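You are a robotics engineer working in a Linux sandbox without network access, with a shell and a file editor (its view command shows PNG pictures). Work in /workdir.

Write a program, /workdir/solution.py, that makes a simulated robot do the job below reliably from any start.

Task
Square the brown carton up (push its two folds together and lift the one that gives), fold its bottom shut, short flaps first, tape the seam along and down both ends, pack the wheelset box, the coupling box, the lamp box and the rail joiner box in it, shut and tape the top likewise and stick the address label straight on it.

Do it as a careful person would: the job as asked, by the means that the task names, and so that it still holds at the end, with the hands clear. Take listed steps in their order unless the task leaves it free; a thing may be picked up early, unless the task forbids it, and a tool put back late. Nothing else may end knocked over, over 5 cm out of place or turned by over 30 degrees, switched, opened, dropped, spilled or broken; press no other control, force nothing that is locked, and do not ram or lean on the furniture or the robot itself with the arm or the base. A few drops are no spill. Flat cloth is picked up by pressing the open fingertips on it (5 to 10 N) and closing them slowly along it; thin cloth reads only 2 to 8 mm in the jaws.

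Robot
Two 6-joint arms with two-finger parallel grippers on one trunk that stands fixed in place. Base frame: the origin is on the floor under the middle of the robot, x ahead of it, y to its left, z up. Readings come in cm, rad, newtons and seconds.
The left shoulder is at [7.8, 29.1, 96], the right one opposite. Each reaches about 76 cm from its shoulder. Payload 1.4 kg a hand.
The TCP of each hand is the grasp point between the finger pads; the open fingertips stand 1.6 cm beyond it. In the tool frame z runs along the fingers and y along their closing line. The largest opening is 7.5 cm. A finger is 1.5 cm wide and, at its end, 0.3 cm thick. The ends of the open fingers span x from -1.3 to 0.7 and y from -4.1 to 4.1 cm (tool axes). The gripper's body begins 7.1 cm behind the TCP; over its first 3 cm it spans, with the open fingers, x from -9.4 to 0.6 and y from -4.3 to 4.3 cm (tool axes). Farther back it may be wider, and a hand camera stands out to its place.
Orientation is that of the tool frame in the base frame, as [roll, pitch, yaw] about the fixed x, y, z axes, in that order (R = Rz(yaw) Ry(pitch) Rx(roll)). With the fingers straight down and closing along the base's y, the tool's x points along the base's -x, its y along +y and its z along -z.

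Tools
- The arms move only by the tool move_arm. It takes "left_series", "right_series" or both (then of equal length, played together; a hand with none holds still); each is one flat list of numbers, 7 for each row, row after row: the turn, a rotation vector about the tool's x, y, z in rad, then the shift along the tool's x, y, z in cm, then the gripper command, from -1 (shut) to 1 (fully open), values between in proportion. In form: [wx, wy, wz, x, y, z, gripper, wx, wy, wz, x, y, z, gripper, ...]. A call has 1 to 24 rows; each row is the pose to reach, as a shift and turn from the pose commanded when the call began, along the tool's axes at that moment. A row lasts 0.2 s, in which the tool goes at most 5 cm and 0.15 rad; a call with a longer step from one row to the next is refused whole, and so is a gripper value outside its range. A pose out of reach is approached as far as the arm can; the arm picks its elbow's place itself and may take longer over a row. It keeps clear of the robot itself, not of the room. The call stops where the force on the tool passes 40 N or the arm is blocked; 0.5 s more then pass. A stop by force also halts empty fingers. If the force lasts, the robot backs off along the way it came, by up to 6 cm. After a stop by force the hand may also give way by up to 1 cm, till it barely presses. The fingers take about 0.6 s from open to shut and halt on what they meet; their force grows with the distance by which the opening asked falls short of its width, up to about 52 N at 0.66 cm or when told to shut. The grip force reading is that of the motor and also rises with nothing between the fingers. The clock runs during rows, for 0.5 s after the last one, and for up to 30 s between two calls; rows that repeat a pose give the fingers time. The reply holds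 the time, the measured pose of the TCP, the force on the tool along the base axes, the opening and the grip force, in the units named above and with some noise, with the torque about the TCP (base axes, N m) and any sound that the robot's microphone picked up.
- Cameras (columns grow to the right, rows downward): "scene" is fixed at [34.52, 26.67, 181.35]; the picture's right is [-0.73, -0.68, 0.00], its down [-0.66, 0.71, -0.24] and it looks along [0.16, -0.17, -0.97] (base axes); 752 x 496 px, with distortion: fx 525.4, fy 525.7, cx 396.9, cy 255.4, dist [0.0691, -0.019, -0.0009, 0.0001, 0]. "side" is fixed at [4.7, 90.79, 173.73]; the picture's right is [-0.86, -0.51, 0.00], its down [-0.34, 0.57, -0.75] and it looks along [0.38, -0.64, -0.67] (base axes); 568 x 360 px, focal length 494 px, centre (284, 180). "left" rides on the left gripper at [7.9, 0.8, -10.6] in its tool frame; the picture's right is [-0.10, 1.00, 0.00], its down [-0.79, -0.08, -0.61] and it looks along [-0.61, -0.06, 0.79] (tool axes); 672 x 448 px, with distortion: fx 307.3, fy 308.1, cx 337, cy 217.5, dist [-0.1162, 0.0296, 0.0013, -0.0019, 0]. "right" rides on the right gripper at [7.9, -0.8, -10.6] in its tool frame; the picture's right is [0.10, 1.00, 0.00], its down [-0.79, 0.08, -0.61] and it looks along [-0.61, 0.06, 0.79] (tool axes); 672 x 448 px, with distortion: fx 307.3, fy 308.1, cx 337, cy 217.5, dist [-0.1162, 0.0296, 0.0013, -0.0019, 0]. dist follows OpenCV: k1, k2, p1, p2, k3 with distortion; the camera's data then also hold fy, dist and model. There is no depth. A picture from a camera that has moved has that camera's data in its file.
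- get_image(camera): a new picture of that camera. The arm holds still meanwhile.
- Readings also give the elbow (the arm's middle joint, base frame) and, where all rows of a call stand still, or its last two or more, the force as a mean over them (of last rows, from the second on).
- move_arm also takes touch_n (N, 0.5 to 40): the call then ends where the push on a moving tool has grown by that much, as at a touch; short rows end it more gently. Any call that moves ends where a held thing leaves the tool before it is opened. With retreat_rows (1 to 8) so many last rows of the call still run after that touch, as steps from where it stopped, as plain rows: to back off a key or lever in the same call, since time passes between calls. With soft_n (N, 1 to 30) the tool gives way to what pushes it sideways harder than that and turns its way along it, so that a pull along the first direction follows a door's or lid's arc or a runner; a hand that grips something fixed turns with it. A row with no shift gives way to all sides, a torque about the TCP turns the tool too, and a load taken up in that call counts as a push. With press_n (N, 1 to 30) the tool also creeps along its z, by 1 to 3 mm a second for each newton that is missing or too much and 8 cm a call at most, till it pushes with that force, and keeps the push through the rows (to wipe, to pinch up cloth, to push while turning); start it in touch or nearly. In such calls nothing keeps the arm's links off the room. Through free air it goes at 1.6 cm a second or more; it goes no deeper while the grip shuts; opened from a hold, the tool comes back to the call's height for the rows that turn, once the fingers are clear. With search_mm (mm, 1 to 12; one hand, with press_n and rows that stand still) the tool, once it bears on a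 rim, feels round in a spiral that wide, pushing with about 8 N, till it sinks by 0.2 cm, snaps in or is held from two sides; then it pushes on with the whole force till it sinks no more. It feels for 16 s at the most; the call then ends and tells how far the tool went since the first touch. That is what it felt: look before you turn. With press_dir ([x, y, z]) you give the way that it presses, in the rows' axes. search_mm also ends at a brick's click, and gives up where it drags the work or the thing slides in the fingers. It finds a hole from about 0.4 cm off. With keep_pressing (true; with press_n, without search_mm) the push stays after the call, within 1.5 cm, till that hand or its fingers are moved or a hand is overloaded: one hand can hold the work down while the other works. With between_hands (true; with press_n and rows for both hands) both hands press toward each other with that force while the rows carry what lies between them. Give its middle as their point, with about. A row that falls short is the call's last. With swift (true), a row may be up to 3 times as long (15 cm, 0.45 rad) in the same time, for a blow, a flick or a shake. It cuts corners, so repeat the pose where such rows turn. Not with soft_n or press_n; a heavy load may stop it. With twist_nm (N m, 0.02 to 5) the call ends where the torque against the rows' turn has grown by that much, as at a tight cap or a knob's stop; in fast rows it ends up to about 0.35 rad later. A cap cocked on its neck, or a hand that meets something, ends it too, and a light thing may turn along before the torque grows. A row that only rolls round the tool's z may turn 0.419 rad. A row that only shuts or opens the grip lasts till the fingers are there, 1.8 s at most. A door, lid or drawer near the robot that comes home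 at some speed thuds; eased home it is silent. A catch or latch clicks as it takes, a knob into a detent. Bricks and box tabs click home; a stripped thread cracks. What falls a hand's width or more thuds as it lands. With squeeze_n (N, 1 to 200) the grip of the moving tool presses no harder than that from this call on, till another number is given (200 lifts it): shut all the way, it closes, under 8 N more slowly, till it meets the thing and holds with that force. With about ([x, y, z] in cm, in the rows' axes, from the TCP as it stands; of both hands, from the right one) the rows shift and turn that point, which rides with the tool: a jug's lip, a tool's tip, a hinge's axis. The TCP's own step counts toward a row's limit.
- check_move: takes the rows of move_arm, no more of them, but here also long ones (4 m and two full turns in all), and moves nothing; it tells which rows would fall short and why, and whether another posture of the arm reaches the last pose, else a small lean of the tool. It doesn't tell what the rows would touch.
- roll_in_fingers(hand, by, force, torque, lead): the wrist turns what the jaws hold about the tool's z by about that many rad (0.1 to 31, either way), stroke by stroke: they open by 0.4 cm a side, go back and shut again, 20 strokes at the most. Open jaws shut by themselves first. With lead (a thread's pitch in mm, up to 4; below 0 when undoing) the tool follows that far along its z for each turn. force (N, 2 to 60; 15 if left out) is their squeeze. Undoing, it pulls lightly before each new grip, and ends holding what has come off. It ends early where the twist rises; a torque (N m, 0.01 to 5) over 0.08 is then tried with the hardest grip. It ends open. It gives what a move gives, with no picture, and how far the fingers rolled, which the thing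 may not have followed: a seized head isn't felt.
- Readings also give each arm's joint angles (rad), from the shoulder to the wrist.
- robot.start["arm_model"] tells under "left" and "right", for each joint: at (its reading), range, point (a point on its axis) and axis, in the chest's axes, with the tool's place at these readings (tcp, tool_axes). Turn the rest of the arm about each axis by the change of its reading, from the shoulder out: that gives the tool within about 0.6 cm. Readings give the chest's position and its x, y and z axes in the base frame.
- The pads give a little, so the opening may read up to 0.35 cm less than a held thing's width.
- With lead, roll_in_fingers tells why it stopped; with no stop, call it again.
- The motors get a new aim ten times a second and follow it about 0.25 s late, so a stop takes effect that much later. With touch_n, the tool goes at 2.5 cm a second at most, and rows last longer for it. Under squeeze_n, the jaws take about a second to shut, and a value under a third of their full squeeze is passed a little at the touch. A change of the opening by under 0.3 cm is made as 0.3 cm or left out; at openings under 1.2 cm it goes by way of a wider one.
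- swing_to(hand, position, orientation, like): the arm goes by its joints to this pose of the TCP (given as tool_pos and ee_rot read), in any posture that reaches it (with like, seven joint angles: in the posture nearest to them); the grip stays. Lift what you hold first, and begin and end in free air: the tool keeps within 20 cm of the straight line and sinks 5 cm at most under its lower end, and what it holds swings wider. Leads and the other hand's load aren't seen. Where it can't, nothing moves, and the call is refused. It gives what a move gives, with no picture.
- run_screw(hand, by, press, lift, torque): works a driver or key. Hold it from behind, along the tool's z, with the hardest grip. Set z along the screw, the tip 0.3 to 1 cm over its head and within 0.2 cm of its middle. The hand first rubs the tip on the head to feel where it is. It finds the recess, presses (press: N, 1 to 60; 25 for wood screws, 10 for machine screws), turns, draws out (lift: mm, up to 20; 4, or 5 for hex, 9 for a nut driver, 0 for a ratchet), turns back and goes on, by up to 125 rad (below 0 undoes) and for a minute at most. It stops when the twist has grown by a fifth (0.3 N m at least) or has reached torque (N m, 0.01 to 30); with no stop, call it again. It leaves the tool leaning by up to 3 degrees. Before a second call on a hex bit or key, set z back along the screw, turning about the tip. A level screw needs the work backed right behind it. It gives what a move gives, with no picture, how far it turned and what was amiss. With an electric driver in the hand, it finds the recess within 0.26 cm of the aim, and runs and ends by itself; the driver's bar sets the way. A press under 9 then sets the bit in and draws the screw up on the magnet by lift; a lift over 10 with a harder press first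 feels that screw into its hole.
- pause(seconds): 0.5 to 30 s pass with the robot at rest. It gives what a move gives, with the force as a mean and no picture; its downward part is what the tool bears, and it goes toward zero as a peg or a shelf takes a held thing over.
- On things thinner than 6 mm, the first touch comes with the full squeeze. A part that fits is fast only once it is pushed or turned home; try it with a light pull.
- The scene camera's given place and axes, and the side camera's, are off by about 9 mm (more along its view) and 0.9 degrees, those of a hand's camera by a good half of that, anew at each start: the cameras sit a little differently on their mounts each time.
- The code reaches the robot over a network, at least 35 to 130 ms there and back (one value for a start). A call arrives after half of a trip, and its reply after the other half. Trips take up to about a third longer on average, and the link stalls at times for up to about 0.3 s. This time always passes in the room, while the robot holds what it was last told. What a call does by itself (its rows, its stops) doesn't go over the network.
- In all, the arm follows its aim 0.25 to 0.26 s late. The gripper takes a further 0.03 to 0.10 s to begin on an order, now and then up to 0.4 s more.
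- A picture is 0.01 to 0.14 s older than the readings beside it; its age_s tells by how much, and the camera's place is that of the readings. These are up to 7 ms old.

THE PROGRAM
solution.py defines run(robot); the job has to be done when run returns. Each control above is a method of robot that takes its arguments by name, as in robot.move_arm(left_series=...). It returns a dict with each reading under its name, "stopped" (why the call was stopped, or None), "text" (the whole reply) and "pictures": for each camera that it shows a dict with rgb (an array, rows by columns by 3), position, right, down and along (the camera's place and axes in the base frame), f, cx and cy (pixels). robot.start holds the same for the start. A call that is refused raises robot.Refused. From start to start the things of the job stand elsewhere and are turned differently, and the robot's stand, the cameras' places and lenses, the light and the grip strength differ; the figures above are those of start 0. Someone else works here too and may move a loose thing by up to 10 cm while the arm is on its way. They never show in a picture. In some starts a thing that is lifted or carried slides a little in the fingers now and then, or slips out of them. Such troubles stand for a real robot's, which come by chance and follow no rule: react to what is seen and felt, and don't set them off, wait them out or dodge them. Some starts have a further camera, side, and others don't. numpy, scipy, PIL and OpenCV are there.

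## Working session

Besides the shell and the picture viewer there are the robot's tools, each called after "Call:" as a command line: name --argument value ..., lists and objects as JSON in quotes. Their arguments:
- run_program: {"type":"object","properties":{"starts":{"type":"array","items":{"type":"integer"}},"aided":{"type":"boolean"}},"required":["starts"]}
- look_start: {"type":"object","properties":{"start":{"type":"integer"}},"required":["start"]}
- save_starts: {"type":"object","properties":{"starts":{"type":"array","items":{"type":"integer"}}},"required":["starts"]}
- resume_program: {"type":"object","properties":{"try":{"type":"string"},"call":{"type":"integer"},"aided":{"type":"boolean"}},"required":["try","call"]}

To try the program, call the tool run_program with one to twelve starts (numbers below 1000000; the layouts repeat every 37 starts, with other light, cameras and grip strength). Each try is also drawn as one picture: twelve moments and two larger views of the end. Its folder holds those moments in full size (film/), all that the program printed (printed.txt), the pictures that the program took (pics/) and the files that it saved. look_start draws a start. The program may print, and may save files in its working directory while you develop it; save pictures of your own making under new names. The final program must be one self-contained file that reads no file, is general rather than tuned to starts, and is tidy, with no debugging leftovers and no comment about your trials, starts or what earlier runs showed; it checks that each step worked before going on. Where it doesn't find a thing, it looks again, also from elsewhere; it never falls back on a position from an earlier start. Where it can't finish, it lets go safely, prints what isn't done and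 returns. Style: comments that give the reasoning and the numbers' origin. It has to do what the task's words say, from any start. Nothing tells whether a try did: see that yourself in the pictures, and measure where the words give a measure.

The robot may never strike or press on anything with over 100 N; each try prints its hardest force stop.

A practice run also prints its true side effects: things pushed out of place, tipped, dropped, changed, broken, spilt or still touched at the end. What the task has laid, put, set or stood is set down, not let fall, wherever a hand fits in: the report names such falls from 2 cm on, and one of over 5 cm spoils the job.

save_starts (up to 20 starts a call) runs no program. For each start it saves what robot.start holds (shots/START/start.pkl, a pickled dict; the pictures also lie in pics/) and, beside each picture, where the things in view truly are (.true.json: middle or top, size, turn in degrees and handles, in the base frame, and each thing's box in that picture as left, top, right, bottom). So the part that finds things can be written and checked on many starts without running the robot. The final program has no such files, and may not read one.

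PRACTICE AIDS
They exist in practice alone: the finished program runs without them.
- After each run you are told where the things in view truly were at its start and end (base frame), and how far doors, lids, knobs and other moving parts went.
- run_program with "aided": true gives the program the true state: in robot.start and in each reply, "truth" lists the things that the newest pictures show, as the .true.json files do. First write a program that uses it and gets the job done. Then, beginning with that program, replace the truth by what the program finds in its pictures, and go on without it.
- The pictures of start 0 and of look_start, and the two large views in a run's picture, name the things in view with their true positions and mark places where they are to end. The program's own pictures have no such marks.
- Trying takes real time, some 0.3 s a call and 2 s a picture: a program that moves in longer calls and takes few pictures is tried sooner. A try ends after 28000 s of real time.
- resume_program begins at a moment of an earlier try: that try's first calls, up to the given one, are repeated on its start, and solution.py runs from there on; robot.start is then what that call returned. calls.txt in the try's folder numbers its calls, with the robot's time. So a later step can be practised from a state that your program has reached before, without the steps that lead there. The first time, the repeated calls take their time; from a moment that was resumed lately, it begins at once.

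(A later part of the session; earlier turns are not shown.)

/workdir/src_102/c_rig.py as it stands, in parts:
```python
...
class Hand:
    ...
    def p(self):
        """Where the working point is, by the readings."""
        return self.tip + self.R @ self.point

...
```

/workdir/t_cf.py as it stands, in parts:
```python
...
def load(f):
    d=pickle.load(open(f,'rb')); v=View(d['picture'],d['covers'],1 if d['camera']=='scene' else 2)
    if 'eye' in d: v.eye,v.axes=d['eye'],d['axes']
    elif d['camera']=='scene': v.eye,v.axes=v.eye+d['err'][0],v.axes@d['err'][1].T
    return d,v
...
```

Call:
run_program --starts '[1000,1001,1002,1003,1004,1005,1006,1007,1008,1009]'

```text
start 1000: the program ran to its end; ended at 1312 s after 616 calls; force stops 0; side effects: none; picture: runs/102_start1000/film.png
truly, at the start (base frame, cm): brown carton middle [43.0, 20.5, 80.2], turned -90.0 degrees; wheelset box middle [40.0, -12.7, 83.1], turned 0.0 degrees; brown carton inside top [39.0, 20.5, 87.6], turned -90.0 degrees; coupling box middle [39.9, -22.1, 82.6], turned 2.0 degrees; lamp box middle [50.3, -12.7, 82.8], turned -2.0 degrees; rail joiner box middle [50.0, -22.1, 82.7], turned -2.0 degrees; address label middle [62.0, -17.5, 88.9], turned -90.0 degrees; brown carton back bottom flap middle [34.7, 6.0, 81.1], turned to 0.0 degrees (shut 90.0, open 0.0); brown carton right bottom flap middle [35.1, 2.7, 80.4], turned to -0.0 degrees (shut 90.0, open 0.0); brown carton front bottom flap middle [34.7, 20.5, 80.2], turned to 0.0 degrees (shut 90.0, open 0.0); brown carton left bottom flap middle [35.1, 23.8, 80.8], turned to 0.0 degrees (shut 90.0, open 0.0); brown carton back wall middle [43.0, 6.0, 81.1], turned to 178.0 degrees (shut 90.0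, open 0.0); brown carton right wall middle [43.0, 2.7, 80.4], turned to 2.0 degrees (shut 90.0, open 0.0); brown carton left wall middle [43.0, 23.8, 80.8], turned to 2.0 degrees (shut 90.0, open 0.0); brown carton back top flap middle [51.3, 6.0, 81.1], turned to 0.0 degrees (shut 90.0, open 0.0); brown carton right top flap middle [50.9, 2.7, 80.4], turned to -0.0 degrees (shut 90.0, open 0.0)
truly, at the end (base frame, cm): brown carton middle [52.6, 11.3, 84.7], turned -112.0 degrees; wheelset box middle [50.5, 17.1, 82.4], turned 68.0 degrees; brown carton inside top [45.7, 14.1, 80.8], turned -112.0 degrees; coupling box middle [46.4, 7.7, 81.9], turned 68.0 degrees; lamp box middle [45.4, 19.2, 82.1], turned 68.0 degrees; rail joiner box middle [41.8, 10.0, 82.0], turned 68.0 degrees; address label middle [43.4, 15.1, 89.5], turned -23.0 degrees; red tape gun middle [45.2, 42.9, 82.9], turned 1.0 degrees; brown carton left wall middle [49.6, 24.0, 84.7], turned to 89.8 degrees (shut 90.0, open 0.0); brown carton left top flap middle [48.3, 20.6, 88.9], turned to 89.9 degrees (shut 90.0, open 0.0); brown carton back wall middle [38.8, 16.9, 84.7], turned to 90.2 degrees (shut 90.0, open 0.0); brown carton back top flap middle [42.2, 15.5, 89.3], turned to 90.2 degrees (shut 90.0, open 0.0); brown carton left bottom flap middle [48.3, 20.6, 80.5], turned to 89.7 degrees (shut 90.0, open 0.0)
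truly, parts that move: brown carton back bottom flap turns from 90 (shut) to 0 (open) degrees: 0 at the start, -0.4 to 90.3 on the way, 90 at the end; brown carton right bottom flap turns from 90 (shut) to 0 (open) degrees: -0 at the start, -1.2 to 136.7 on the way, 89.7 at the end; brown carton front bottom flap turns from 90 (shut) to 0 (open) degrees: 0 at the start, -2.3 to 90.3 on the way, 90 at the end; brown carton left bottom flap turns from 90 (shut) to 0 (open) degrees: 0 at the start, -0.9 to 135.8 on the way, 89.7 at the end; brown carton back wall turns from 90 (shut) to 0 (open) degrees: 178 at the start, 45 to 178 on the way, 90.2 at the end; brown carton right wall turns from 90 (shut) to 0 (open) degrees: 2 at the start, 2 to 135 on the way, 89.8 at the end; brown carton left wall turns from 90 (shut) to 0 (open) degrees: 2 at the start, 2 to 135 on the way, 89.8 at the end; brown carton back top flap turns from 90 (shut) to 0 (open) degrees: 0 at the start, -0.4 to 90.3 on the way, 90.2 at the end
The carton is packed, taped and labelled.

start 1001: the program ran to its end; ended at 1350 s after 632 calls; force stops 0; side effects: none; picture: runs/102_start1001/film.png
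truly, at the start (base frame, cm): wheelset box middle [45.9, -12.6, 83.1], turned -2.0 degrees; brown carton inside top [46.9, 20.3, 87.6], turned -89.0 degrees; coupling box middle [45.5, -22.0, 82.6], turned 0.0 degrees; lamp box middle [56.2, -12.9, 82.8], turned -4.0 degrees; rail joiner box middle [55.6, -22.3, 82.7], turned -4.0 degrees; address label middle [67.7, -18.0, 88.9], turned -92.0 degrees; spares board middle [56.7, -17.7, 80.7], turned -92.0 degrees; brown carton front bottom flap middle [42.6, 20.2, 80.2], turned to 0.0 degrees (shut 90.0, open 0.0); brown carton left bottom flap middle [43.0, 23.5, 80.8], turned to 0.0 degrees (shut 90.0, open 0.0); brown carton back bottom flap middle [42.8, 5.7, 81.1], turned to 0.0 degrees (shut 90.0, open 0.0); brown carton right bottom flap middle [43.2, 2.5, 80.4], turned to -0.0 degrees (shut 90.0, open 0.0); brown carton left wall middle [50.9, 23.6, 80.8], turned to 2.0 degrees (shut 90.0, open 0.0); label feeder middle [70.3, -18.1, 85.1], turned -92.0 degrees; brown carton back wall middle [51.0, 5.8, 81.1], turned to 178.0 degrees (shut 90.0, open 0.0); brown carton right wall middle [51.1, 2.5, 80.4], turned to 2.0 degrees (shut 90.0, open 0.0); brown carton left top flap middle [58.7, 23.7, 80.8], turned to 0.0 degrees (shut 90.0, open 0.0)
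truly, at the end (base frame, cm): brown carton middle [55.1, 11.0, 84.7], turned -113.0 degrees; brown carton inside top [48.3, 13.9, 80.8], turned -113.0 degrees; coupling box middle [49.0, 7.7, 81.9], turned 68.0 degrees; lamp box middle [48.0, 18.9, 82.1], turned 68.0 degrees; rail joiner box middle [44.2, 9.7, 82.0], turned 69.0 degrees; address label middle [45.5, 15.3, 89.5], turned -24.0 degrees; red tape gun middle [51.3, 43.9, 82.9], turned 7.0 degrees; brown carton left wall middle [52.4, 23.7, 84.7], turned to 89.8 degrees (shut 90.0, open 0.0); brown carton left top flap middle [51.0, 20.3, 88.9], turned to 89.9 degrees (shut 90.0, open 0.0); brown carton back wall middle [41.4, 16.8, 84.7], turned to 90.2 degrees (shut 90.0, open 0.0); brown carton back top flap middle [44.8, 15.3, 89.3], turned to 90.2 degrees (shut 90.0, open 0.0)
truly, parts that move: brown carton front bottom flap turns from 90 (shut) to 0 (open) degrees: 0 at the start, -0.2 to 90.3 on the way, 90 at the end; brown carton left bottom flap turns from 90 (shut) to 0 (open) degrees: 0 at the start, -0.4 to 136.9 on the way, 89.7 at the end; brown carton back bottom flap turns from 90 (shut) to 0 (open) degrees: 0 at the start, -0.4 to 90.3 on the way, 90 at the end; brown carton right bottom flap turns from 90 (shut) to 0 (open) degrees: -0 at the start, -1.3 to 136.3 on the way, 89.7 at the end; brown carton left wall turns from 90 (shut) to 0 (open) degrees: 2 at the start, 2 to 135 on the way, 89.8 at the end; brown carton back wall turns from 90 (shut) to 0 (open) degrees: 178 at the start, 45 to 178 on the way, 90.2 at the end; brown carton right wall turns from 90 (shut) to 0 (open) degrees: 2 at the start, 2 to 135 on the way, 89.8 at the end; brown carton left top flap turns from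 90 (shut) to 0 (open) degrees: 0 at the start, 0 to 129.9 on the way, 89.9 at the end
Once more, since a move was stopped: stopped in row 4 (left hand): the held thing left the tool; .
The carton is packed, taped and labelled.

start 1002: the program ran to its end; ended at 1591 s after 724 calls; force stops 0; side effects: none; picture: runs/102_start1002/film.png
truly, at the start (base frame, cm): brown carton middle [44.9, 33.0, 80.2], turned -79.0 degrees; wheelset box middle [70.1, -20.5, 83.1], turned 165.0 degrees; brown carton inside top [41.0, 32.2, 87.6], turned -79.0 degrees; coupling box middle [72.7, -11.5, 82.6], turned 167.0 degrees; lamp box middle [60.2, -17.8, 82.8], turned 163.0 degrees; rail joiner box middle [62.9, -8.8, 82.7], turned 163.0 degrees; address label middle [50.1, -10.1, 88.9], turned 75.0 degrees; label feeder middle [47.6, -9.4, 85.1], turned 75.0 degrees; brown carton back bottom flap middle [39.6, 17.1, 81.1], turned to 0.0 degrees (shut 90.0, open 0.0); brown carton front bottom flap middle [36.8, 31.3, 80.2], turned to 0.0 degrees (shut 90.0, open 0.0); spares board middle [60.8, -13.0, 80.7], turned 75.0 degrees; brown carton left bottom flap middle [36.5, 34.6, 80.8], turned to 0.0 degrees (shut 90.0, open 0.0); brown carton back wall middle [47.7, 18.7, 81.1], turned to 178.0 degrees (shut 90.0, open 0.0); brown carton left wall middle [44.2, 36.2, 80.8], turned to 2.0 degrees (shut 90.0, open 0.0); brown carton back top flap middle [55.8, 20.4, 81.1], turned to 0.0 degrees (shut 90.0, open 0.0); brown carton front top flap middle [53.0, 34.6, 80.2], turned to 0.0 degrees (shut 90.0, open 0.0)
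truly, at the end (base frame, cm): brown carton middle [53.4, 25.6, 84.7], turned -86.0 degrees; wheelset box middle [49.0, 30.3, 82.4], turned -86.0 degrees; brown carton inside top [46.0, 25.0, 80.8], turned -86.0 degrees; coupling box middle [49.9, 20.6, 81.9], turned -85.0 degrees; lamp box middle [43.6, 29.8, 82.1], turned -86.0 degrees; rail joiner box middle [44.4, 20.0, 82.0], turned -86.0 degrees; address label middle [43.3, 25.4, 89.5], turned 4.0 degrees; brown carton left wall middle [45.2, 35.6, 84.7], turned to 89.8 degrees (shut 90.0, open 0.0); brown carton left top flap middle [45.5, 32.0, 88.9], turned to 89.8 degrees (shut 90.0, open 0.0); red tape gun middle [51.4, 53.9, 82.9], turned -2.0 degrees; brown carton back top flap middle [42.3, 24.7, 89.3], turned to 90.1 degrees (shut 90.0, open 0.0); brown carton left bottom flap middle [45.5, 32.0, 80.5], turned to 89.7 degrees (shut 90.0, open 0.0); brown carton back wall middle [38.6, 24.4, 84.7], turned to 90.2 degrees (shut 90.0, open 0.0); brown carton front top flap middle [49.7, 25.3, 89.3], turned to 90.1 degrees (shut 90.0, open 0.0); brown carton back bottom flap middle [42.3, 24.7, 80.2], turned to 90.0 degrees (shut 90.0, open 0.0); brown carton front bottom flap middle [49.7, 25.3, 80.2], turned to 90.0 degrees (shut 90.0, open 0.0)
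truly, parts that move: brown carton back bottom flap turns from 90 (shut) to 0 (open) degrees: 0 at the start, -1.4 to 90.3 on the way, 90 at the end; brown carton front bottom flap turns from 90 (shut) to 0 (open) degrees: 0 at the start, -0.4 to 90.3 on the way, 90 at the end; brown carton left bottom flap turns from 90 (shut) to 0 (open) degrees: 0 at the start, -1.4 to 136.7 on the way, 89.7 at the end; brown carton back wall turns from 90 (shut) to 0 (open) degrees: 178 at the start, 45 to 178 on the way, 90.2 at the end; brown carton left wall turns from 90 (shut) to 0 (open) degrees: 2 at the start, 2 to 135 on the way, 89.8 at the end; brown carton back top flap turns from 90 (shut) to 0 (open) degrees: 0 at the start, -0.5 to 90.3 on the way, 90.1 at the end; brown carton front top flap turns from 90 (shut) to 0 (open) degrees: 0 at the start, 0 to 90.3 on the way, 90.1 at the end; brown carton left top flap turns from 90 (shut) to 0 (open) degrees: 0 at the start, 0 to 129.8 on the way, 89.8 at the end
The carton is packed, taped and labelled.

start 1003: the program ran to its end; ended at 1029 s after 466 calls; force stops 0; side effects: none; picture: runs/102_start1003/film.png
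truly, at the start (base frame, cm): wheelset box middle [50.0, -17.7, 83.1], turned 0.0 degrees; brown carton inside top [45.8, 16.3, 87.6], turned -83.0 degrees; coupling box middle [49.9, -27.1, 82.6], turned 2.0 degrees; lamp box middle [60.3, -17.7, 82.8], turned -2.0 degrees; rail joiner box middle [60.0, -27.1, 82.7], turned -2.0 degrees; address label middle [72.0, -22.5, 88.9], turned -90.0 degrees; brown carton front bottom flap middle [41.5, 15.8, 80.2], turned to 0.0 degrees (shut 90.0, open 0.0); brown carton left bottom flap middle [41.6, 19.1, 80.8], turned to 0.0 degrees (shut 90.0, open 0.0); brown carton back bottom flap middle [43.2, 1.4, 81.1], turned to 0.0 degrees (shut 90.0, open 0.0); brown carton right bottom flap middle [44.0, -1.8, 80.4], turned to -0.0 degrees (shut 90.0, open 0.0); brown carton left wall middle [49.4, 20.0, 80.8], turned to 2.0 degrees (shut 90.0, open 0.0); brown carton back wall middle [51.4, 2.4, 81.1], turned to 178.0 degrees (shut 90.0, open 0.0); brown carton right wall middle [51.8, -0.9, 80.4], turned to 2.0 degrees (shut 90.0, open 0.0); brown carton left top flap middle [57.2, 20.9, 80.8], turned to 0.0 degrees (shut 90.0, open 0.0); brown carton front top flap middle [58.0, 17.7, 80.2], turned to 0.0 degrees (shut 90.0, open 0.0); brown carton back top flap middle [59.6, 3.3, 81.1], turned to 0.0 degrees (shut 90.0, open 0.0)
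truly, at the end (base frame, cm): brown carton middle [54.6, 23.0, 84.7], turned -105.0 degrees; wheelset box middle [52.0, 28.8, 82.4], turned 75.0 degrees; brown carton inside top [47.4, 25.0, 80.8], turned -105.0 degrees; coupling box middle [49.1, 19.3, 81.9], turned 75.0 degrees; lamp box middle [42.1, 4.2, 81.8], turned 52.0 degrees; rail joiner box middle [60.0, -27.1, 82.7], turned -2.0 degrees; address label middle [72.0, -22.5, 88.9], turned -90.0 degrees; red tape gun middle [46.7, 58.9, 82.9], turned 97.0 degrees; brown carton left top flap middle [50.2, 35.3, 92.6], turned to 0.0 degrees (shut 90.0, open 0.0); brown carton back top flap middle [40.3, 26.9, 93.0], turned to 1.2 degrees (shut 90.0, open 0.0); brown carton left wall middle [50.2, 35.3, 84.7], turned to 89.9 degrees (shut 90.0, open 0.0); brown carton back wall middle [40.2, 26.9, 84.7], turned to 90.1 degrees (shut 90.0, open 0.0); brown carton left bottom flap middle [49.2, 31.7, 80.5], turned to 89.7 degrees (shut 90.0, open 0.0); brown carton back bottom flap middle [43.8, 25.9, 80.2], turned to 90.0 degrees (shut 90.0, open 0.0); brown carton front top flap middle [54.6, 23.0, 93.0], turned to 0.5 degrees (shut 90.0, open 0.0); ballast bowl middle [3.0, 82.0, 83.4], turned -90.0 degrees
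truly, parts that move: brown carton front bottom flap turns from 90 (shut) to 0 (open) degrees: 0 at the start, -2.1 to 90.3 on the way, 90.1 at the end; brown carton left bottom flap turns from 90 (shut) to 0 (open) degrees: 0 at the start, -0.3 to 137.6 on the way, 89.7 at the end; brown carton back bottom flap turns from 90 (shut) to 0 (open) degrees: 0 at the start, -0.3 to 90.3 on the way, 90 at the end; brown carton right bottom flap turns from 90 (shut) to 0 (open) degrees: -0 at the start, -0 to 135 on the way, 89.7 at the end; brown carton left wall turns from 90 (shut) to 0 (open) degrees: 2 at the start, 2 to 135 on the way, 89.9 at the end; brown carton back wall turns from 90 (shut) to 0 (open) degrees: 178 at the start, 45 to 178 on the way, 90.1 at the end; brown carton right wall turns from 90 (shut) to 0 (open) degrees: 2 at the start, 2 to 92.6 on the way, 89.9 at the end; brown carton left top flap turns from 90 (shut) to 0 (open) degrees: 0 at the start, 0 to 0 on the way, 0 at the end
Once more, since the fingers missed the lamp box.
Once more, since the fingers missed the lamp box.
Once more, since the fingers missed the lamp box.
Once more, since the fingers missed the lamp box.
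Once more, since the fingers missed the lamp box.
Once more, since the fingers missed the lamp box.
Stopped, since the fingers missed the lamp box. Not done: pack the lamp box; pack the rail joiner box; fold the short flaps of the top; fold the long flaps of the top; tape the top; put the tape gun back; stick the label on.

start 1004: the program ran to its end; ended at 1410 s after 625 calls; force stops 0; side effects: none; picture: runs/102_start1004/film.png
truly, at the start (base frame, cm): brown carton middle [43.0, 7.3, 80.2], turned -93.0 degrees; wheelset box middle [40.0, -22.7, 83.1], turned 0.0 degrees; brown carton inside top [39.0, 7.6, 87.6], turned -93.0 degrees; coupling box middle [39.9, -32.1, 82.6], turned 2.0 degrees; lamp box middle [50.3, -22.7, 82.8], turned -2.0 degrees; rail joiner box middle [50.0, -32.1, 82.7], turned -2.0 degrees; address label middle [62.0, -27.5, 88.9], turned -90.0 degrees; red tape gun middle [46.3, 36.6, 82.9], turned 1.0 degrees; brown carton left bottom flap middle [35.3, 11.1, 80.8], turned to 0.0 degrees (shut 90.0, open 0.0); brown carton left wall middle [43.2, 10.6, 80.8], turned to 2.0 degrees (shut 90.0, open 0.0); brown carton front bottom flap middle [34.7, 7.8, 80.2], turned to 0.0 degrees (shut 90.0, open 0.0); brown carton left top flap middle [51.0, 10.1, 80.8], turned to 0.0 degrees (shut 90.0, open 0.0); brown carton front top flap middle [51.2, 6.8, 80.2], turned to 0.0 degrees (shut 90.0, open 0.0); spares board middle [51.0, -27.5, 80.7], turned -90.0 degrees; brown carton back bottom flap middle [33.9, -6.6, 81.1], turned to 0.0 degrees (shut 90.0, open 0.0); brown carton back wall middle [42.1, -7.1, 81.1], turned to 178.0 degrees (shut 90.0, open 0.0)
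truly, at the end (base frame, cm): brown carton middle [55.2, 13.5, 84.7], turned -110.0 degrees; wheelset box middle [53.2, 19.5, 82.4], turned 74.0 degrees; brown carton inside top [48.2, 16.1, 80.8], turned -110.0 degrees; coupling box middle [49.3, 10.2, 81.9], turned 71.0 degrees; lamp box middle [47.8, 21.3, 82.1], turned 70.0 degrees; rail joiner box middle [44.5, 11.9, 82.0], turned 71.0 degrees; address label middle [45.6, 17.1, 89.5], turned -20.0 degrees; red tape gun middle [45.8, 37.2, 82.9], turned 2.0 degrees; brown carton left wall middle [51.9, 26.1, 84.7], turned to 89.8 degrees (shut 90.0, open 0.0); brown carton left top flap middle [50.6, 22.7, 88.9], turned to 89.8 degrees (shut 90.0, open 0.0); spares board middle [51.0, -27.5, 80.7], turned -90.0 degrees; brown carton back wall middle [41.2, 18.7, 84.7], turned to 90.2 degrees (shut 90.0, open 0.0); brown carton back top flap middle [44.7, 17.4, 89.3], turned to 90.2 degrees (shut 90.0, open 0.0); brown carton left bottom flap middle [50.6, 22.7, 80.5], turned to 89.7 degrees (shut 90.0, open 0.0)
truly, parts that move: brown carton left bottom flap turns from 90 (shut) to 0 (open) degrees: 0 at the start, 0 to 136.7 on the way, 89.7 at the end; brown carton left wall turns from 90 (shut) to 0 (open) degrees: 2 at the start, 2 to 135 on the way, 89.8 at the end; brown carton front bottom flap turns from 90 (shut) to 0 (open) degrees: 0 at the start, -2.2 to 90.3 on the way, 90 at the end; brown carton left top flap turns from 90 (shut) to 0 (open) degrees: 0 at the start, 0 to 129.8 on the way, 89.8 at the end; brown carton front top flap turns from 90 (shut) to 0 (open) degrees: 0 at the start, -0.3 to 90.3 on the way, 90.2 at the end; brown carton back bottom flap turns from 90 (shut) to 0 (open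) degrees: 0 at the start, -0.5 to 90.3 on the way, 90 at the end; brown carton back wall turns from 90 (shut) to 0 (open) degrees: 178 at the start, 45 to 178 on the way, 90.2 at the end; brown carton back top flap turns from 90 (shut) to 0 (open) degrees: 0 at the start, -0.5 to 90.3 on the way, 90.2 at the end
Once more, since a move was stopped: stopped in row 4 (right hand): the held thing left the tool;.
The carton is packed, taped and labelled.

start 1005: the program ran to its end; ended at 1363 s after 605 calls; force stops 0; side effects: none; picture: runs/102_start1005/film.png
truly, at the start (base frame, cm): wheelset box middle [45.0, -12.7, 83.1], turned 0.0 degrees; brown carton inside top [44.5, 18.7, 87.6], turned -94.0 degrees; coupling box middle [44.9, -22.1, 82.6], turned 2.0 degrees; lamp box middle [55.3, -12.7, 82.8], turned -2.0 degrees; rail joiner box middle [55.0, -22.1, 82.7], turned -2.0 degrees; address label middle [67.0, -17.5, 88.9], turned -90.0 degrees; spares board middle [56.0, -17.5, 80.7], turned -90.0 degrees; brown carton back bottom flap middle [39.1, 4.6, 81.1], turned to 0.0 degrees (shut 90.0, open 0.0); brown carton right bottom flap middle [39.3, 1.3, 80.4], turned to -0.0 degrees (shut 90.0, open 0.0); brown carton front bottom flap middle [40.3, 19.0, 80.2], turned to 0.0 degrees (shut 90.0, open 0.0); brown carton left bottom flap middle [40.9, 22.2, 80.8], turned to 0.0 degrees (shut 90.0, open 0.0); brown carton back wall middle [47.4, 3.9, 81.1], turned to 178.0 degrees (shut 90.0, open 0.0); brown carton right wall middle [47.1, 0.6, 80.4], turned to 2.0 degrees (shut 90.0, open 0.0); label feeder middle [69.6, -17.5, 85.1], turned -90.0 degrees; brown carton left wall middle [48.7, 21.6, 80.8], turned to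 2.0 degrees (shut 90.0, open 0.0); brown carton right top flap middle [55.0, 0.1, 80.4], turned to -0.0 degrees (shut 90.0, open 0.0)
truly, at the end (base frame, cm): brown carton middle [52.1, 11.7, 84.7], turned -113.0 degrees; wheelset box middle [50.2, 16.8, 82.4], turned 71.0 degrees; brown carton inside top [45.3, 14.5, 80.8], turned -113.0 degrees; coupling box middle [46.5, 8.3, 81.9], turned 68.0 degrees; lamp box middle [44.9, 19.1, 82.1], turned 68.0 degrees; rail joiner box middle [41.2, 9.9, 82.0], turned 68.0 degrees; address label middle [42.8, 15.4, 89.5], turned -22.0 degrees; red tape gun middle [50.9, 40.7, 82.9], turned 8.0 degrees; brown carton left wall middle [49.3, 24.4, 84.7], turned to 89.8 degrees (shut 90.0, open 0.0); brown carton left top flap middle [47.9, 21.0, 88.9], turned to 90.0 degrees (shut 90.0, open 0.0); brown carton back wall middle [38.4, 17.4, 84.7], turned to 90.2 degrees (shut 90.0, open 0.0); brown carton back top flap middle [41.8, 15.9, 89.3], turned to 90.3 degrees (shut 90.0, open 0.0); brown carton left bottom flap middle [47.9, 21.0, 80.5], turned to 89.7 degrees (shut 90.0, open 0.0)
truly, parts that move: brown carton back bottom flap turns from 90 (shut) to 0 (open) degrees: 0 at the start, -1.5 to 90.3 on the way, 90 at the end; brown carton right bottom flap turns from 90 (shut) to 0 (open) degrees: -0 at the start, -1.8 to 135.7 on the way, 89.7 at the end; brown carton front bottom flap turns from 90 (shut) to 0 (open) degrees: 0 at the start, -0.2 to 90.3 on the way, 90 at the end; brown carton left bottom flap turns from 90 (shut) to 0 (open) degrees: 0 at the start, -0.6 to 135.4 on the way, 89.7 at the end; brown carton back wall turns from 90 (shut) to 0 (open) degrees: 178 at the start, 45 to 178 on the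 way, 90.2 at the end; brown carton right wall turns from 90 (shut) to 0 (open) degrees: 2 at the start, 2 to 135 on the way, 89.8 at the end; brown carton left wall turns from 90 (shut) to 0 (open) degrees: 2 at the start, 2 to 135 on the way, 89.8 at the end; brown carton right top flap turns from 90 (shut) to 0 (open) degrees: -0 at the start, -2.3 to 135.9 on the way, 90 at the end
The carton is packed, taped and labelled.

start 1006: the program ran to its end; ended at 2494 s after 1072 calls; force stops 0; side effects: none; picture: runs/102_start1006/film.png
truly, at the start (base frame, cm): wheelset box middle [51.7, -17.9, 83.1], turned 0.0 degrees; brown carton inside top [48.6, 21.8, 87.6], turned -105.0 degrees; coupling box middle [51.6, -27.3, 82.6], turned 2.0 degrees; lamp box middle [62.0, -17.9, 82.8], turned -2.0 degrees; rail joiner box middle [61.7, -27.3, 82.7], turned -2.0 degrees; address label middle [73.7, -22.6, 88.9], turned -90.0 degrees; brown carton back bottom flap middle [40.7, 9.0, 81.1], turned to 0.0 degrees (shut 90.0, open 0.0); brown carton right bottom flap middle [40.2, 5.7, 80.4], turned to -0.0 degrees (shut 90.0, open 0.0); brown carton front bottom flap middle [44.5, 22.9, 80.2], turned to 0.0 degrees (shut 90.0, open 0.0); brown carton back wall middle [48.7, 6.8, 81.1], turned to 178.0 degrees (shut 90.0, open 0.0); brown carton right wall middle [47.8, 3.6, 80.4], turned to 2.0 degrees (shut 90.0, open 0.0); brown carton left bottom flap middle [45.7, 26.0, 80.8], turned to 0.0 degrees (shut 90.0, open 0.0); brown carton left wall middle [53.3, 23.9, 80.8], turned to 2.0 degrees (shut 90.0, open 0.0); brown carton right top flap middle [55.4, 1.6, 80.4], turned to -0.0 degrees (shut 90.0, open 0.0); brown carton back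 top flap middle [56.6, 4.7, 81.1], turned to 0.0 degrees (shut 90.0, open 0.0); brown carton front top flap middle [60.4, 18.6, 80.2], turned to 0.0 degrees (shut 90.0, open 0.0)
truly, at the end (base frame, cm): brown carton middle [55.0, 11.5, 84.7], turned -110.0 degrees; wheelset box middle [52.8, 17.4, 82.4], turned 72.0 degrees; brown carton inside top [48.1, 14.0, 80.8], turned -110.0 degrees; coupling box middle [50.0, 8.4, 81.9], turned 71.0 degrees; lamp box middle [47.6, 19.4, 82.1], turned 70.0 degrees; rail joiner box middle [44.5, 9.8, 82.0], turned 71.0 degrees; address label middle [45.5, 14.8, 89.5], turned -20.0 degrees; red tape gun middle [54.8, 42.5, 82.9], turned -1.0 degrees; ballast bowl middle [3.0, 82.0, 83.4], turned -90.0 degrees; brown carton left wall middle [51.7, 24.1, 84.7], turned to 89.9 degrees (shut 90.0, open 0.0); brown carton left top flap middle [50.4, 20.6, 88.9], turned to 89.9 degrees (shut 90.0, open 0.0); brown carton back wall middle [41.1, 16.6, 84.7], turned to 90.1 degrees (shut 90.0, open 0.0); brown carton back top flap middle [44.5, 15.3, 89.3], turned to 90.3 degrees (shut 90.0, open 0.0)
truly, parts that move: brown carton back bottom flap turns from 90 (shut) to 0 (open) degrees: 0 at the start, -0.4 to 90.3 on the way, 90 at the end; brown carton right bottom flap turns from 90 (shut) to 0 (open) degrees: -0 at the start, -1 to 135.3 on the way, 89.7 at the end; brown carton front bottom flap turns from 90 (shut) to 0 (open) degrees: 0 at the start, -0.2 to 90.3 on the way, 90 at the end; brown carton back wall turns from 90 (shut) to 0 (open) degrees: 178 at the start, 45 to 178 on the way, 90.1 at the end; brown carton right wall turns from 90 (shut) to 0 (open) degrees: 2 at the start, 2 to 135 on the way, 89.9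 at the end; brown carton left bottom flap turns from 90 (shut) to 0 (open) degrees: 0 at the start, -0.2 to 137 on the way, 89.7 at the end; brown carton left wall turns from 90 (shut) to 0 (open) degrees: 2 at the start, 2 to 135 on the way, 89.9 at the end; brown carton right top flap turns from 90 (shut) to 0 (open) degrees: -0 at the start, -2.2 to 135.5 on the way, 89.9 at the end
Once more, since a move was stopped: stopped in row 10 (left hand): the held thing left the tool;.
Once more, since the gun can't be got back to its place.
Once more, since the gun can't be got back to its place.
Once more, since the gun can't be got back to its place.
The carton is packed, taped and labelled.

start 1007: the program ran to its end; ended at 1430 s after 665 calls; force stops 0; side effects: none; picture: runs/102_start1007/film.png
truly, at the start (base frame, cm): wheelset box middle [50.0, -17.7, 83.1], turned 0.0 degrees; brown carton inside top [46.5, 18.0, 87.6], turned -97.0 degrees; coupling box middle [49.9, -27.1, 82.6], turned 2.0 degrees; lamp box middle [60.3, -17.7, 82.8], turned -2.0 degrees; rail joiner box middle [60.0, -27.1, 82.7], turned -2.0 degrees; address label middle [72.0, -22.5, 88.9], turned -90.0 degrees; brown carton left bottom flap middle [43.0, 21.7, 80.8], turned to 0.0 degrees (shut 90.0, open 0.0); brown carton front bottom flap middle [42.2, 18.5, 80.2], turned to 0.0 degrees (shut 90.0, open 0.0); brown carton left wall middle [50.8, 20.7, 80.8], turned to 2.0 degrees (shut 90.0, open 0.0); brown carton back bottom flap middle [40.3, 4.2, 81.1], turned to 0.0 degrees (shut 90.0, open 0.0); red tape gun middle [56.2, 42.5, 82.9], turned -5.0 degrees; brown carton left top flap middle [58.6, 19.7, 80.8], turned to 0.0 degrees (shut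 90.0, open 0.0); brown carton right bottom flap middle [40.3, 0.9, 80.4], turned to -0.0 degrees (shut 90.0, open 0.0); brown carton front top flap middle [58.6, 16.4, 80.2], turned to 0.0 degrees (shut 90.0, open 0.0); brown carton back wall middle [48.5, 3.1, 81.1], turned to 178.0 degrees (shut 90.0, open 0.0); brown carton right wall middle [48.1, -0.1, 80.4], turned to 2.0 degrees (shut 90.0, open 0.0)
truly, at the end (base frame, cm): brown carton middle [55.6, 11.4, 84.7], turned -111.0 degrees; wheelset box middle [53.4, 16.7, 82.4], turned 74.0 degrees; brown carton inside top [48.6, 14.1, 80.8], turned -111.0 degrees; coupling box middle [49.7, 7.9, 81.9], turned 71.0 degrees; lamp box middle [48.0, 18.6, 82.1], turned 68.0 degrees; rail joiner box middle [44.8, 9.6, 82.0], turned 69.0 degrees; address label middle [46.1, 15.0, 89.5], turned -20.0 degrees; red tape gun middle [55.3, 42.7, 82.9], turned -4.0 degrees; ballast bowl middle [3.0, 82.0, 83.4], turned -90.0 degrees; brown carton left wall middle [52.5, 24.0, 84.7], turned to 89.7 degrees (shut 90.0, open 0.0); brown carton left top flap middle [51.2, 20.6, 88.9], turned to 89.9 degrees (shut 90.0, open 0.0); brown carton back wall middle [41.7, 16.8, 84.7], turned to 90.3 degrees (shut 90.0, open 0.0); brown carton back top flap middle [45.1, 15.4, 89.3], turned to 90.2 degrees (shut 90.0, open 0.0)
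truly, parts that move: brown carton left bottom flap turns from 90 (shut) to 0 (open) degrees: 0 at the start, -0.6 to 136.6 on the way, 89.7 at the end; brown carton front bottom flap turns from 90 (shut) to 0 (open) degrees: 0 at the start, -0.7 to 90.3 on the way, 90 at the end; brown carton left wall turns from 90 (shut) to 0 (open) degrees: 2 at the start, 2 to 135 on the way, 89.7 at the end; brown carton back bottom flap turns from 90 (shut) to 0 (open) degrees: 0 at the start, -0.3 to 90.3 on the way, 90 at the end; brown carton left top flap turns from 90 (shut) to 0 (open) degrees: 0 at the start, 0 to 129.8 on the way, 89.9 at the end; brown carton right bottom flap turns from 90 (shut) to 0 (open) degrees: -0 at the start, -1.1 to 136.4 on the way, 89.7 at the end; brown carton front top flap turns from 90 (shut) to 0 (open) degrees: 0 at the start, 0 to 90.3 on the way, 90.2 at the end; brown carton back wall turns from 90 (shut) to 0 (open) degrees: 178 at the start, 45 to 178 on the way, 90.3 at the end
Once more, since there is no way for the left hand to [49. -4. 86.].
The carton is packed, taped and labelled.

start 1008: the program ran to its end; ended at 1447 s after 649 calls; force stops 0; side effects: none; picture: runs/102_start1008/film.png
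truly, at the start (base frame, cm): wheelset box middle [68.4, -24.8, 83.1], turned 168.0 degrees; brown carton inside top [44.6, 31.4, 87.6], turned -92.0 degrees; coupling box middle [70.5, -15.6, 82.6], turned 170.0 degrees; lamp box middle [58.4, -22.6, 82.8], turned 166.0 degrees; rail joiner box middle [60.6, -13.5, 82.7], turned 166.0 degrees; address label middle [47.9, -15.4, 88.9], turned 78.0 degrees; label feeder middle [45.4, -14.9, 85.1], turned 78.0 degrees; spares board middle [58.7, -17.8, 80.7], turned 78.0 degrees; brown carton back bottom flap middle [39.9, 17.0, 81.1], turned to 0.0 degrees (shut 90.0, open 0.0); brown carton front bottom flap middle [40.3, 31.5, 80.2], turned to 0.0 degrees (shut 90.0, open 0.0); brown carton left bottom flap middle [40.8, 34.8, 80.8], turned to 0.0 degrees (shut 90.0, open 0.0); brown carton back wall middle [48.2, 16.8, 81.1], turned to 178.0 degrees (shut 90.0, open 0.0); brown carton left wall middle [48.7, 34.5, 80.8], turned to 2.0 degrees (shut 90.0, open 0.0); brown carton back top flap middle [56.4, 16.6, 81.1], turned to 0.0 degrees (shut 90.0, open 0.0); brown carton front top flap middle [56.8, 31.0, 80.2], turned to 0.0 degrees (shut 90.0, open 0.0); brown carton left top flap middle [56.5, 34.3, 80.8], turned to 0.0 degrees (shut 90.0, open 0.0)
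truly, at the end (base frame, cm): brown carton middle [53.2, 20.1, 84.7], turned -85.0 degrees; wheelset box middle [48.8, 24.3, 82.4], turned -82.0 degrees; brown carton inside top [45.8, 19.5, 80.8], turned -85.0 degrees; coupling box middle [49.4, 14.4, 81.9], turned -81.0 degrees; lamp box middle [43.2, 23.8, 82.1], turned -85.0 degrees; rail joiner box middle [44.3, 13.8, 82.0], turned -85.0 degrees; address label middle [42.9, 19.9, 89.5], turned 5.0 degrees; red tape gun middle [51.1, 50.9, 82.9], turned -1.0 degrees; brown carton left wall middle [44.9, 30.1, 84.7], turned to 89.8 degrees (shut 90.0, open 0.0); brown carton left top flap middle [45.2, 26.5, 88.9], turned to 89.8 degrees (shut 90.0, open 0.0); brown carton left bottom flap middle [45.2, 26.5, 80.5], turned to 89.7 degrees (shut 90.0, open 0.0); brown carton back top flap middle [42.1, 19.2, 89.3], turned to 90.2 degrees (shut 90.0, open 0.0); brown carton back wall middle [38.4, 18.9, 84.7], turned to 90.2 degrees (shut 90.0, open 0.0); brown carton front top flap middle [49.5, 19.8, 89.3], turned to 90.1 degrees (shut 90.0, open 0.0); brown carton back bottom flap middle [42.1, 19.2, 80.2], turned to 90.0 degrees (shut 90.0, open 0.0)
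truly, parts that move: brown carton back bottom flap turns from 90 (shut) to 0 (open) degrees: 0 at the start, -0.1 to 90.3 on the way, 90 at the end; brown carton front bottom flap turns from 90 (shut) to 0 (open) degrees: 0 at the start, -0.5 to 90.3 on the way, 90 at the end; brown carton left bottom flap turns from 90 (shut) to 0 (open) degrees: 0 at the start, -1.2 to 135.4 on the way, 89.7 at the end; brown carton back wall turns from 90 (shut) to 0 (open) degrees: 178 at the start, 45 to 178 on the way, 90.2 at the end; brown carton left wall turns from 90 (shut) to 0 (open) degrees: 2 at the start, 2 to 135 on the way, 89.8 at the end; brown carton back top flap turns from 90 (shut) to 0 (open) degrees: 0 at the start, -0.5 to 90.3 on the way, 90.2 at the end; brown carton front top flap turns from 90 (shut) to 0 (open) degrees: 0 at the start, -0.3 to 90.3 on the way, 90.1 at the end; brown carton left top flap turns from 90 (shut) to 0 (open) degrees: 0 at the start, 0 to 129.8 on the way, 89.8 at the end
The carton is packed, taped and labelled.

start 1009: the program ran to its end; ended at 1367 s after 626 calls; force stops 0; side effects: none; picture: runs/102_start1009/film.png
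truly, at the start (base frame, cm): brown carton middle [48.4, 25.7, 80.2], turned -92.0 degrees; wheelset box middle [52.4, -7.5, 83.1], turned -1.0 degrees; brown carton inside top [44.4, 25.9, 87.6], turned -92.0 degrees; coupling box middle [52.2, -16.9, 82.6], turned 1.0 degrees; lamp box middle [62.7, -7.6, 82.8], turned -3.0 degrees; rail joiner box middle [62.3, -17.0, 82.7], turned -3.0 degrees; address label middle [74.4, -12.6, 88.9], turned -91.0 degrees; brown carton front bottom flap middle [40.1, 26.0, 80.2], turned to 0.0 degrees (shut 90.0, open 0.0); brown carton left bottom flap middle [40.6, 29.2, 80.8], turned to 0.0 degrees (shut 90.0, open 0.0); brown carton back bottom flap middle [39.6, 11.5, 81.1], turned to 0.0 degrees (shut 90.0, open 0.0); brown carton right bottom flap middle [39.9, 8.2, 80.4], turned to -0.0 degrees (shut 90.0, open 0.0); brown carton left wall middle [48.5, 29.0, 80.8], turned to 2.0 degrees (shut 90.0, open 0.0); brown carton back wall middle [47.9, 11.2, 81.1], turned to 178.0 degrees (shut 90.0, open 0.0); spares board middle [63.4, -12.5, 80.7], turned -91.0 degrees; brown carton right wall middle [47.8, 8.0, 80.4], turned to 2.0 degrees (shut 90.0, open 0.0); brown carton left top flap middle [56.3, 28.7, 80.8], turned to 0.0 degrees (shut 90.0, open 0.0)
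truly, at the end (base frame, cm): brown carton middle [54.9, 10.9, 84.7], turned -112.0 degrees; wheelset box middle [53.0, 16.3, 82.4], turned 70.0 degrees; brown carton inside top [48.0, 13.6, 80.8], turned -112.0 degrees; coupling box middle [50.2, 7.4, 81.9], turned -110.0 degrees; lamp box middle [48.0, 18.3, 82.1], turned 68.0 degrees; rail joiner box middle [44.8, 9.8, 82.0], turned -110.0 degrees; address label middle [46.0, 14.3, 89.5], turned -22.0 degrees; red tape gun middle [57.3, 51.0, 82.9], turned -8.0 degrees; brown carton left wall middle [52.0, 23.5, 84.7], turned to 89.9 degrees (shut 90.0, open 0.0); brown carton left top flap middle [50.6, 20.1, 88.9], turned to 89.8 degrees (shut 90.0, open 0.0); brown carton back wall middle [41.1, 16.3, 84.7], turned to 90.1 degrees (shut 90.0, open 0.0); brown carton back top flap middle [44.5, 15.0, 89.3], turned to 90.2 degrees (shut 90.0, open 0.0)
truly, parts that move: brown carton front bottom flap turns from 90 (shut) to 0 (open) degrees: 0 at the start, -0.1 to 90.3 on the way, 90 at the end; brown carton left bottom flap turns from 90 (shut) to 0 (open) degrees: 0 at the start, -0.8 to 136.3 on the way, 89.7 at the end; brown carton back bottom flap turns from 90 (shut) to 0 (open) degrees: 0 at the start, -0.6 to 90.3 on the way, 90 at the end; brown carton right bottom flap turns from 90 (shut) to 0 (open) degrees: -0 at the start, -2 to 136 on the way, 89.7 at the end; brown carton left wall turns from 90 (shut) to 0 (open) degrees: 2 at the start, 2 to 135 on the way, 89.9 at the end; brown carton back wall turns from 90 (shut) to 0 (open) degrees: 178 at the start, 45 to 178 on the way, 90.1 at the end; brown carton right wall turns from 90 (shut) to 0 (open) degrees: 2 at the start, 2 to 135 on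 the way, 89.9 at the end; brown carton left top flap turns from 90 (shut) to 0 (open) degrees: 0 at the start, 0 to 129.8 on the way, 89.8 at the end
The carton is packed, taped and labelled.
```

```bash
cd /workdir && cat > t_end.py <<'E'
"montage of the last scene pictures, cropped round the carton"
import sys,glob,cv2,numpy as np
tiles=[]
for d in sorted(glob.glob('runs/'+sys.argv[1]+'_*')):
    f=sorted(glob.glob(d+'/pics/*_scene.png'),key=lambda p:int(p.split('/')[-1].split('_')[0]))[-1]
    im=cv2.imread(f)[0:300,300:600]; im=cv2.resize(im,(390,390),interpolation=cv2.INTER_CUBIC)
    cv2.putText(im,d.split('start')[1],(5,20),0,.7,(0,255,255),2); tiles.append(im)
while len(tiles)%5: tiles.append(0*tiles[0])
cv2.imwrite('v/end.png',np.vstack([np.hstack(tiles[i:i+5]) for i in range(0,len(tiles),5)]))
E
python3 t_end.py 102; ls runs/102_start1003/pics/*.png | sed 's/.*\///' | tr '\n' ' ' | tail -c 1100
```

```text
 008_scene.png 011_scene.png 014_scene.png 018_left.png 019_right.png 023_left.png 024_right.png 028_left.png 029_right.png 033_left.png 034_right.png 040_left.png 050_scene.png 056_scene.png 060_scene.png 092_scene.png 097_scene.png 116_scene.png 120_scene.png 127_scene.png 130_scene.png 137_scene.png 140_scene.png 148_scene.png 151_scene.png 163_scene.png 166_scene.png 182_scene.png 184_scene.png 196_scene.png 198_left.png 202_left.png 203_left.png 205_scene.png 207_scene.png 209_left.png 227_scene.png 229_scene.png 235_scene.png 238_left.png 268_scene.png 271_scene.png 284_scene.png 287_scene.png 300_scene.png 302_right.png 314_scene.png 317_left.png 322_scene.png 333_left.png 335_scene.png 337_right.png 349_scene.png 352_left.png 357_scene.png 366_left.png 368_scene.png 370_right.png 381_scene.png 384_left.png 395_scene.png 396_scene.png 398_right.png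 411_scene.png 414_left.png 425_scene.png 426_scene.png 429_left.png 440_scene.png 441_scene.png 444_left.png 455_scene.png 456_scene.png 459_left.png 470_scene.png 471_scene.png 474_left.png 485_scene.png 486_scene.png 489_left.png 
```

View /workdir/v/end.png

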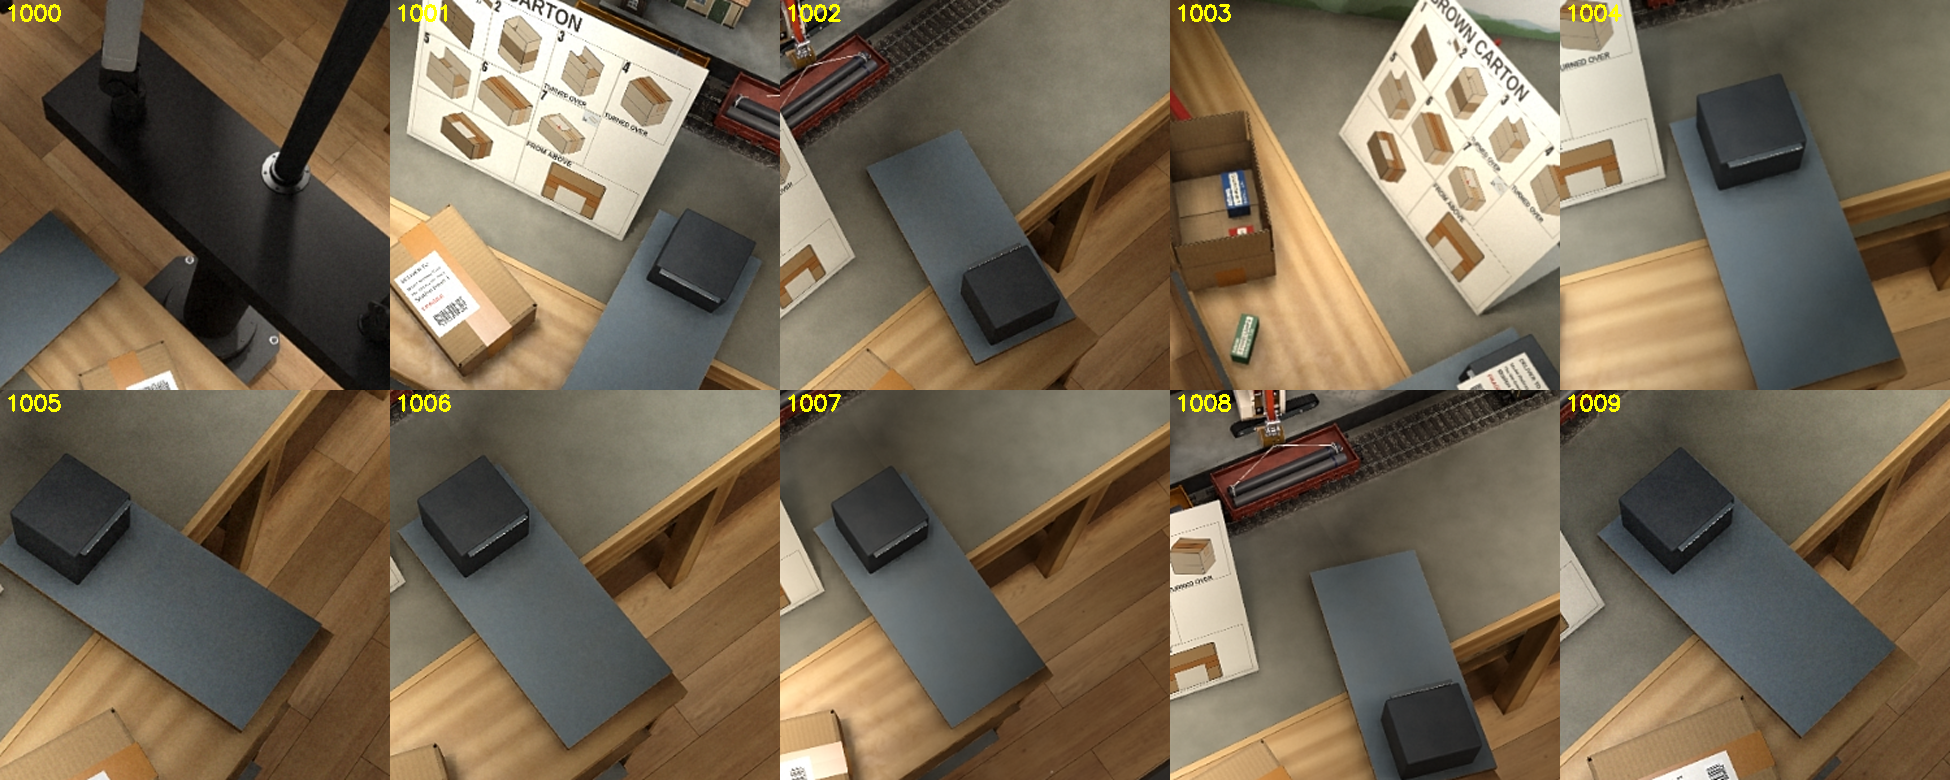

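```bash
cd /workdir && cat > t_end.py <<'E'
"montage of the last scene pictures, cropped round the carton"
import sys,glob,cv2,json,numpy as np
num=lambda p:int(p.split('/')[-1].split('_')[0])
def crop(f,pt,r=105,size=360):
    j=json.load(open(f[:-4]+'.json')); j=j.get('camera_data',j)
    l=np.array([j[k] for k in('right','down','along')])@(np.array(pt,float)-j['position']); u,v=(l[:2]/l[2]*j['f']+(j['cx'],j['cy'])).astype(int)
    im=cv2.copyMakeBorder(cv2.imread(f),400,400,400,400,0)[v+400-r:v+400+r,u+400-r:u+400+r]
    return cv2.resize(im,(size,size),interpolation=cv2.INTER_CUBIC)
def sheet(tiles,name,n=5):
    while len(tiles)%n: tiles.append(0*tiles[0])
    cv2.imwrite(name,np.vstack([np.hstack(tiles[i:i+n]) for i in range(0,len(tiles),n)]))
def tag(im,t): cv2.putText(im,t,(5,20),0,.7,(0,255,255),2); return im
if __name__=='__main__':
    sheet([tag(crop(sorted(glob.glob(d+'/pics/*_scene.png'),key=num)[-1],(47,17,87)),d.split('start')[1]) for d in sorted(glob.glob('runs/'+sys.argv[1]+'_*'))],'v/end.png')
E
python3 t_end.py 102; python3 - <<'E'
from t_end import *
d='runs/102_start1003/pics/'
t=[]
for n in ['381_scene','384_left','395_scene','396_scene','398_right','411_scene','414_left','425_scene']:
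    f=d+n+'.png'
    t.append(tag(crop(f,(44,3,82),70,400) if 'scene' in n else cv2.resize(cv2.imread(f)[0:336,168:504],(400,400)),n))
sheet(t,'v/lamp.png',4)
E
```

```text
(no output)
```

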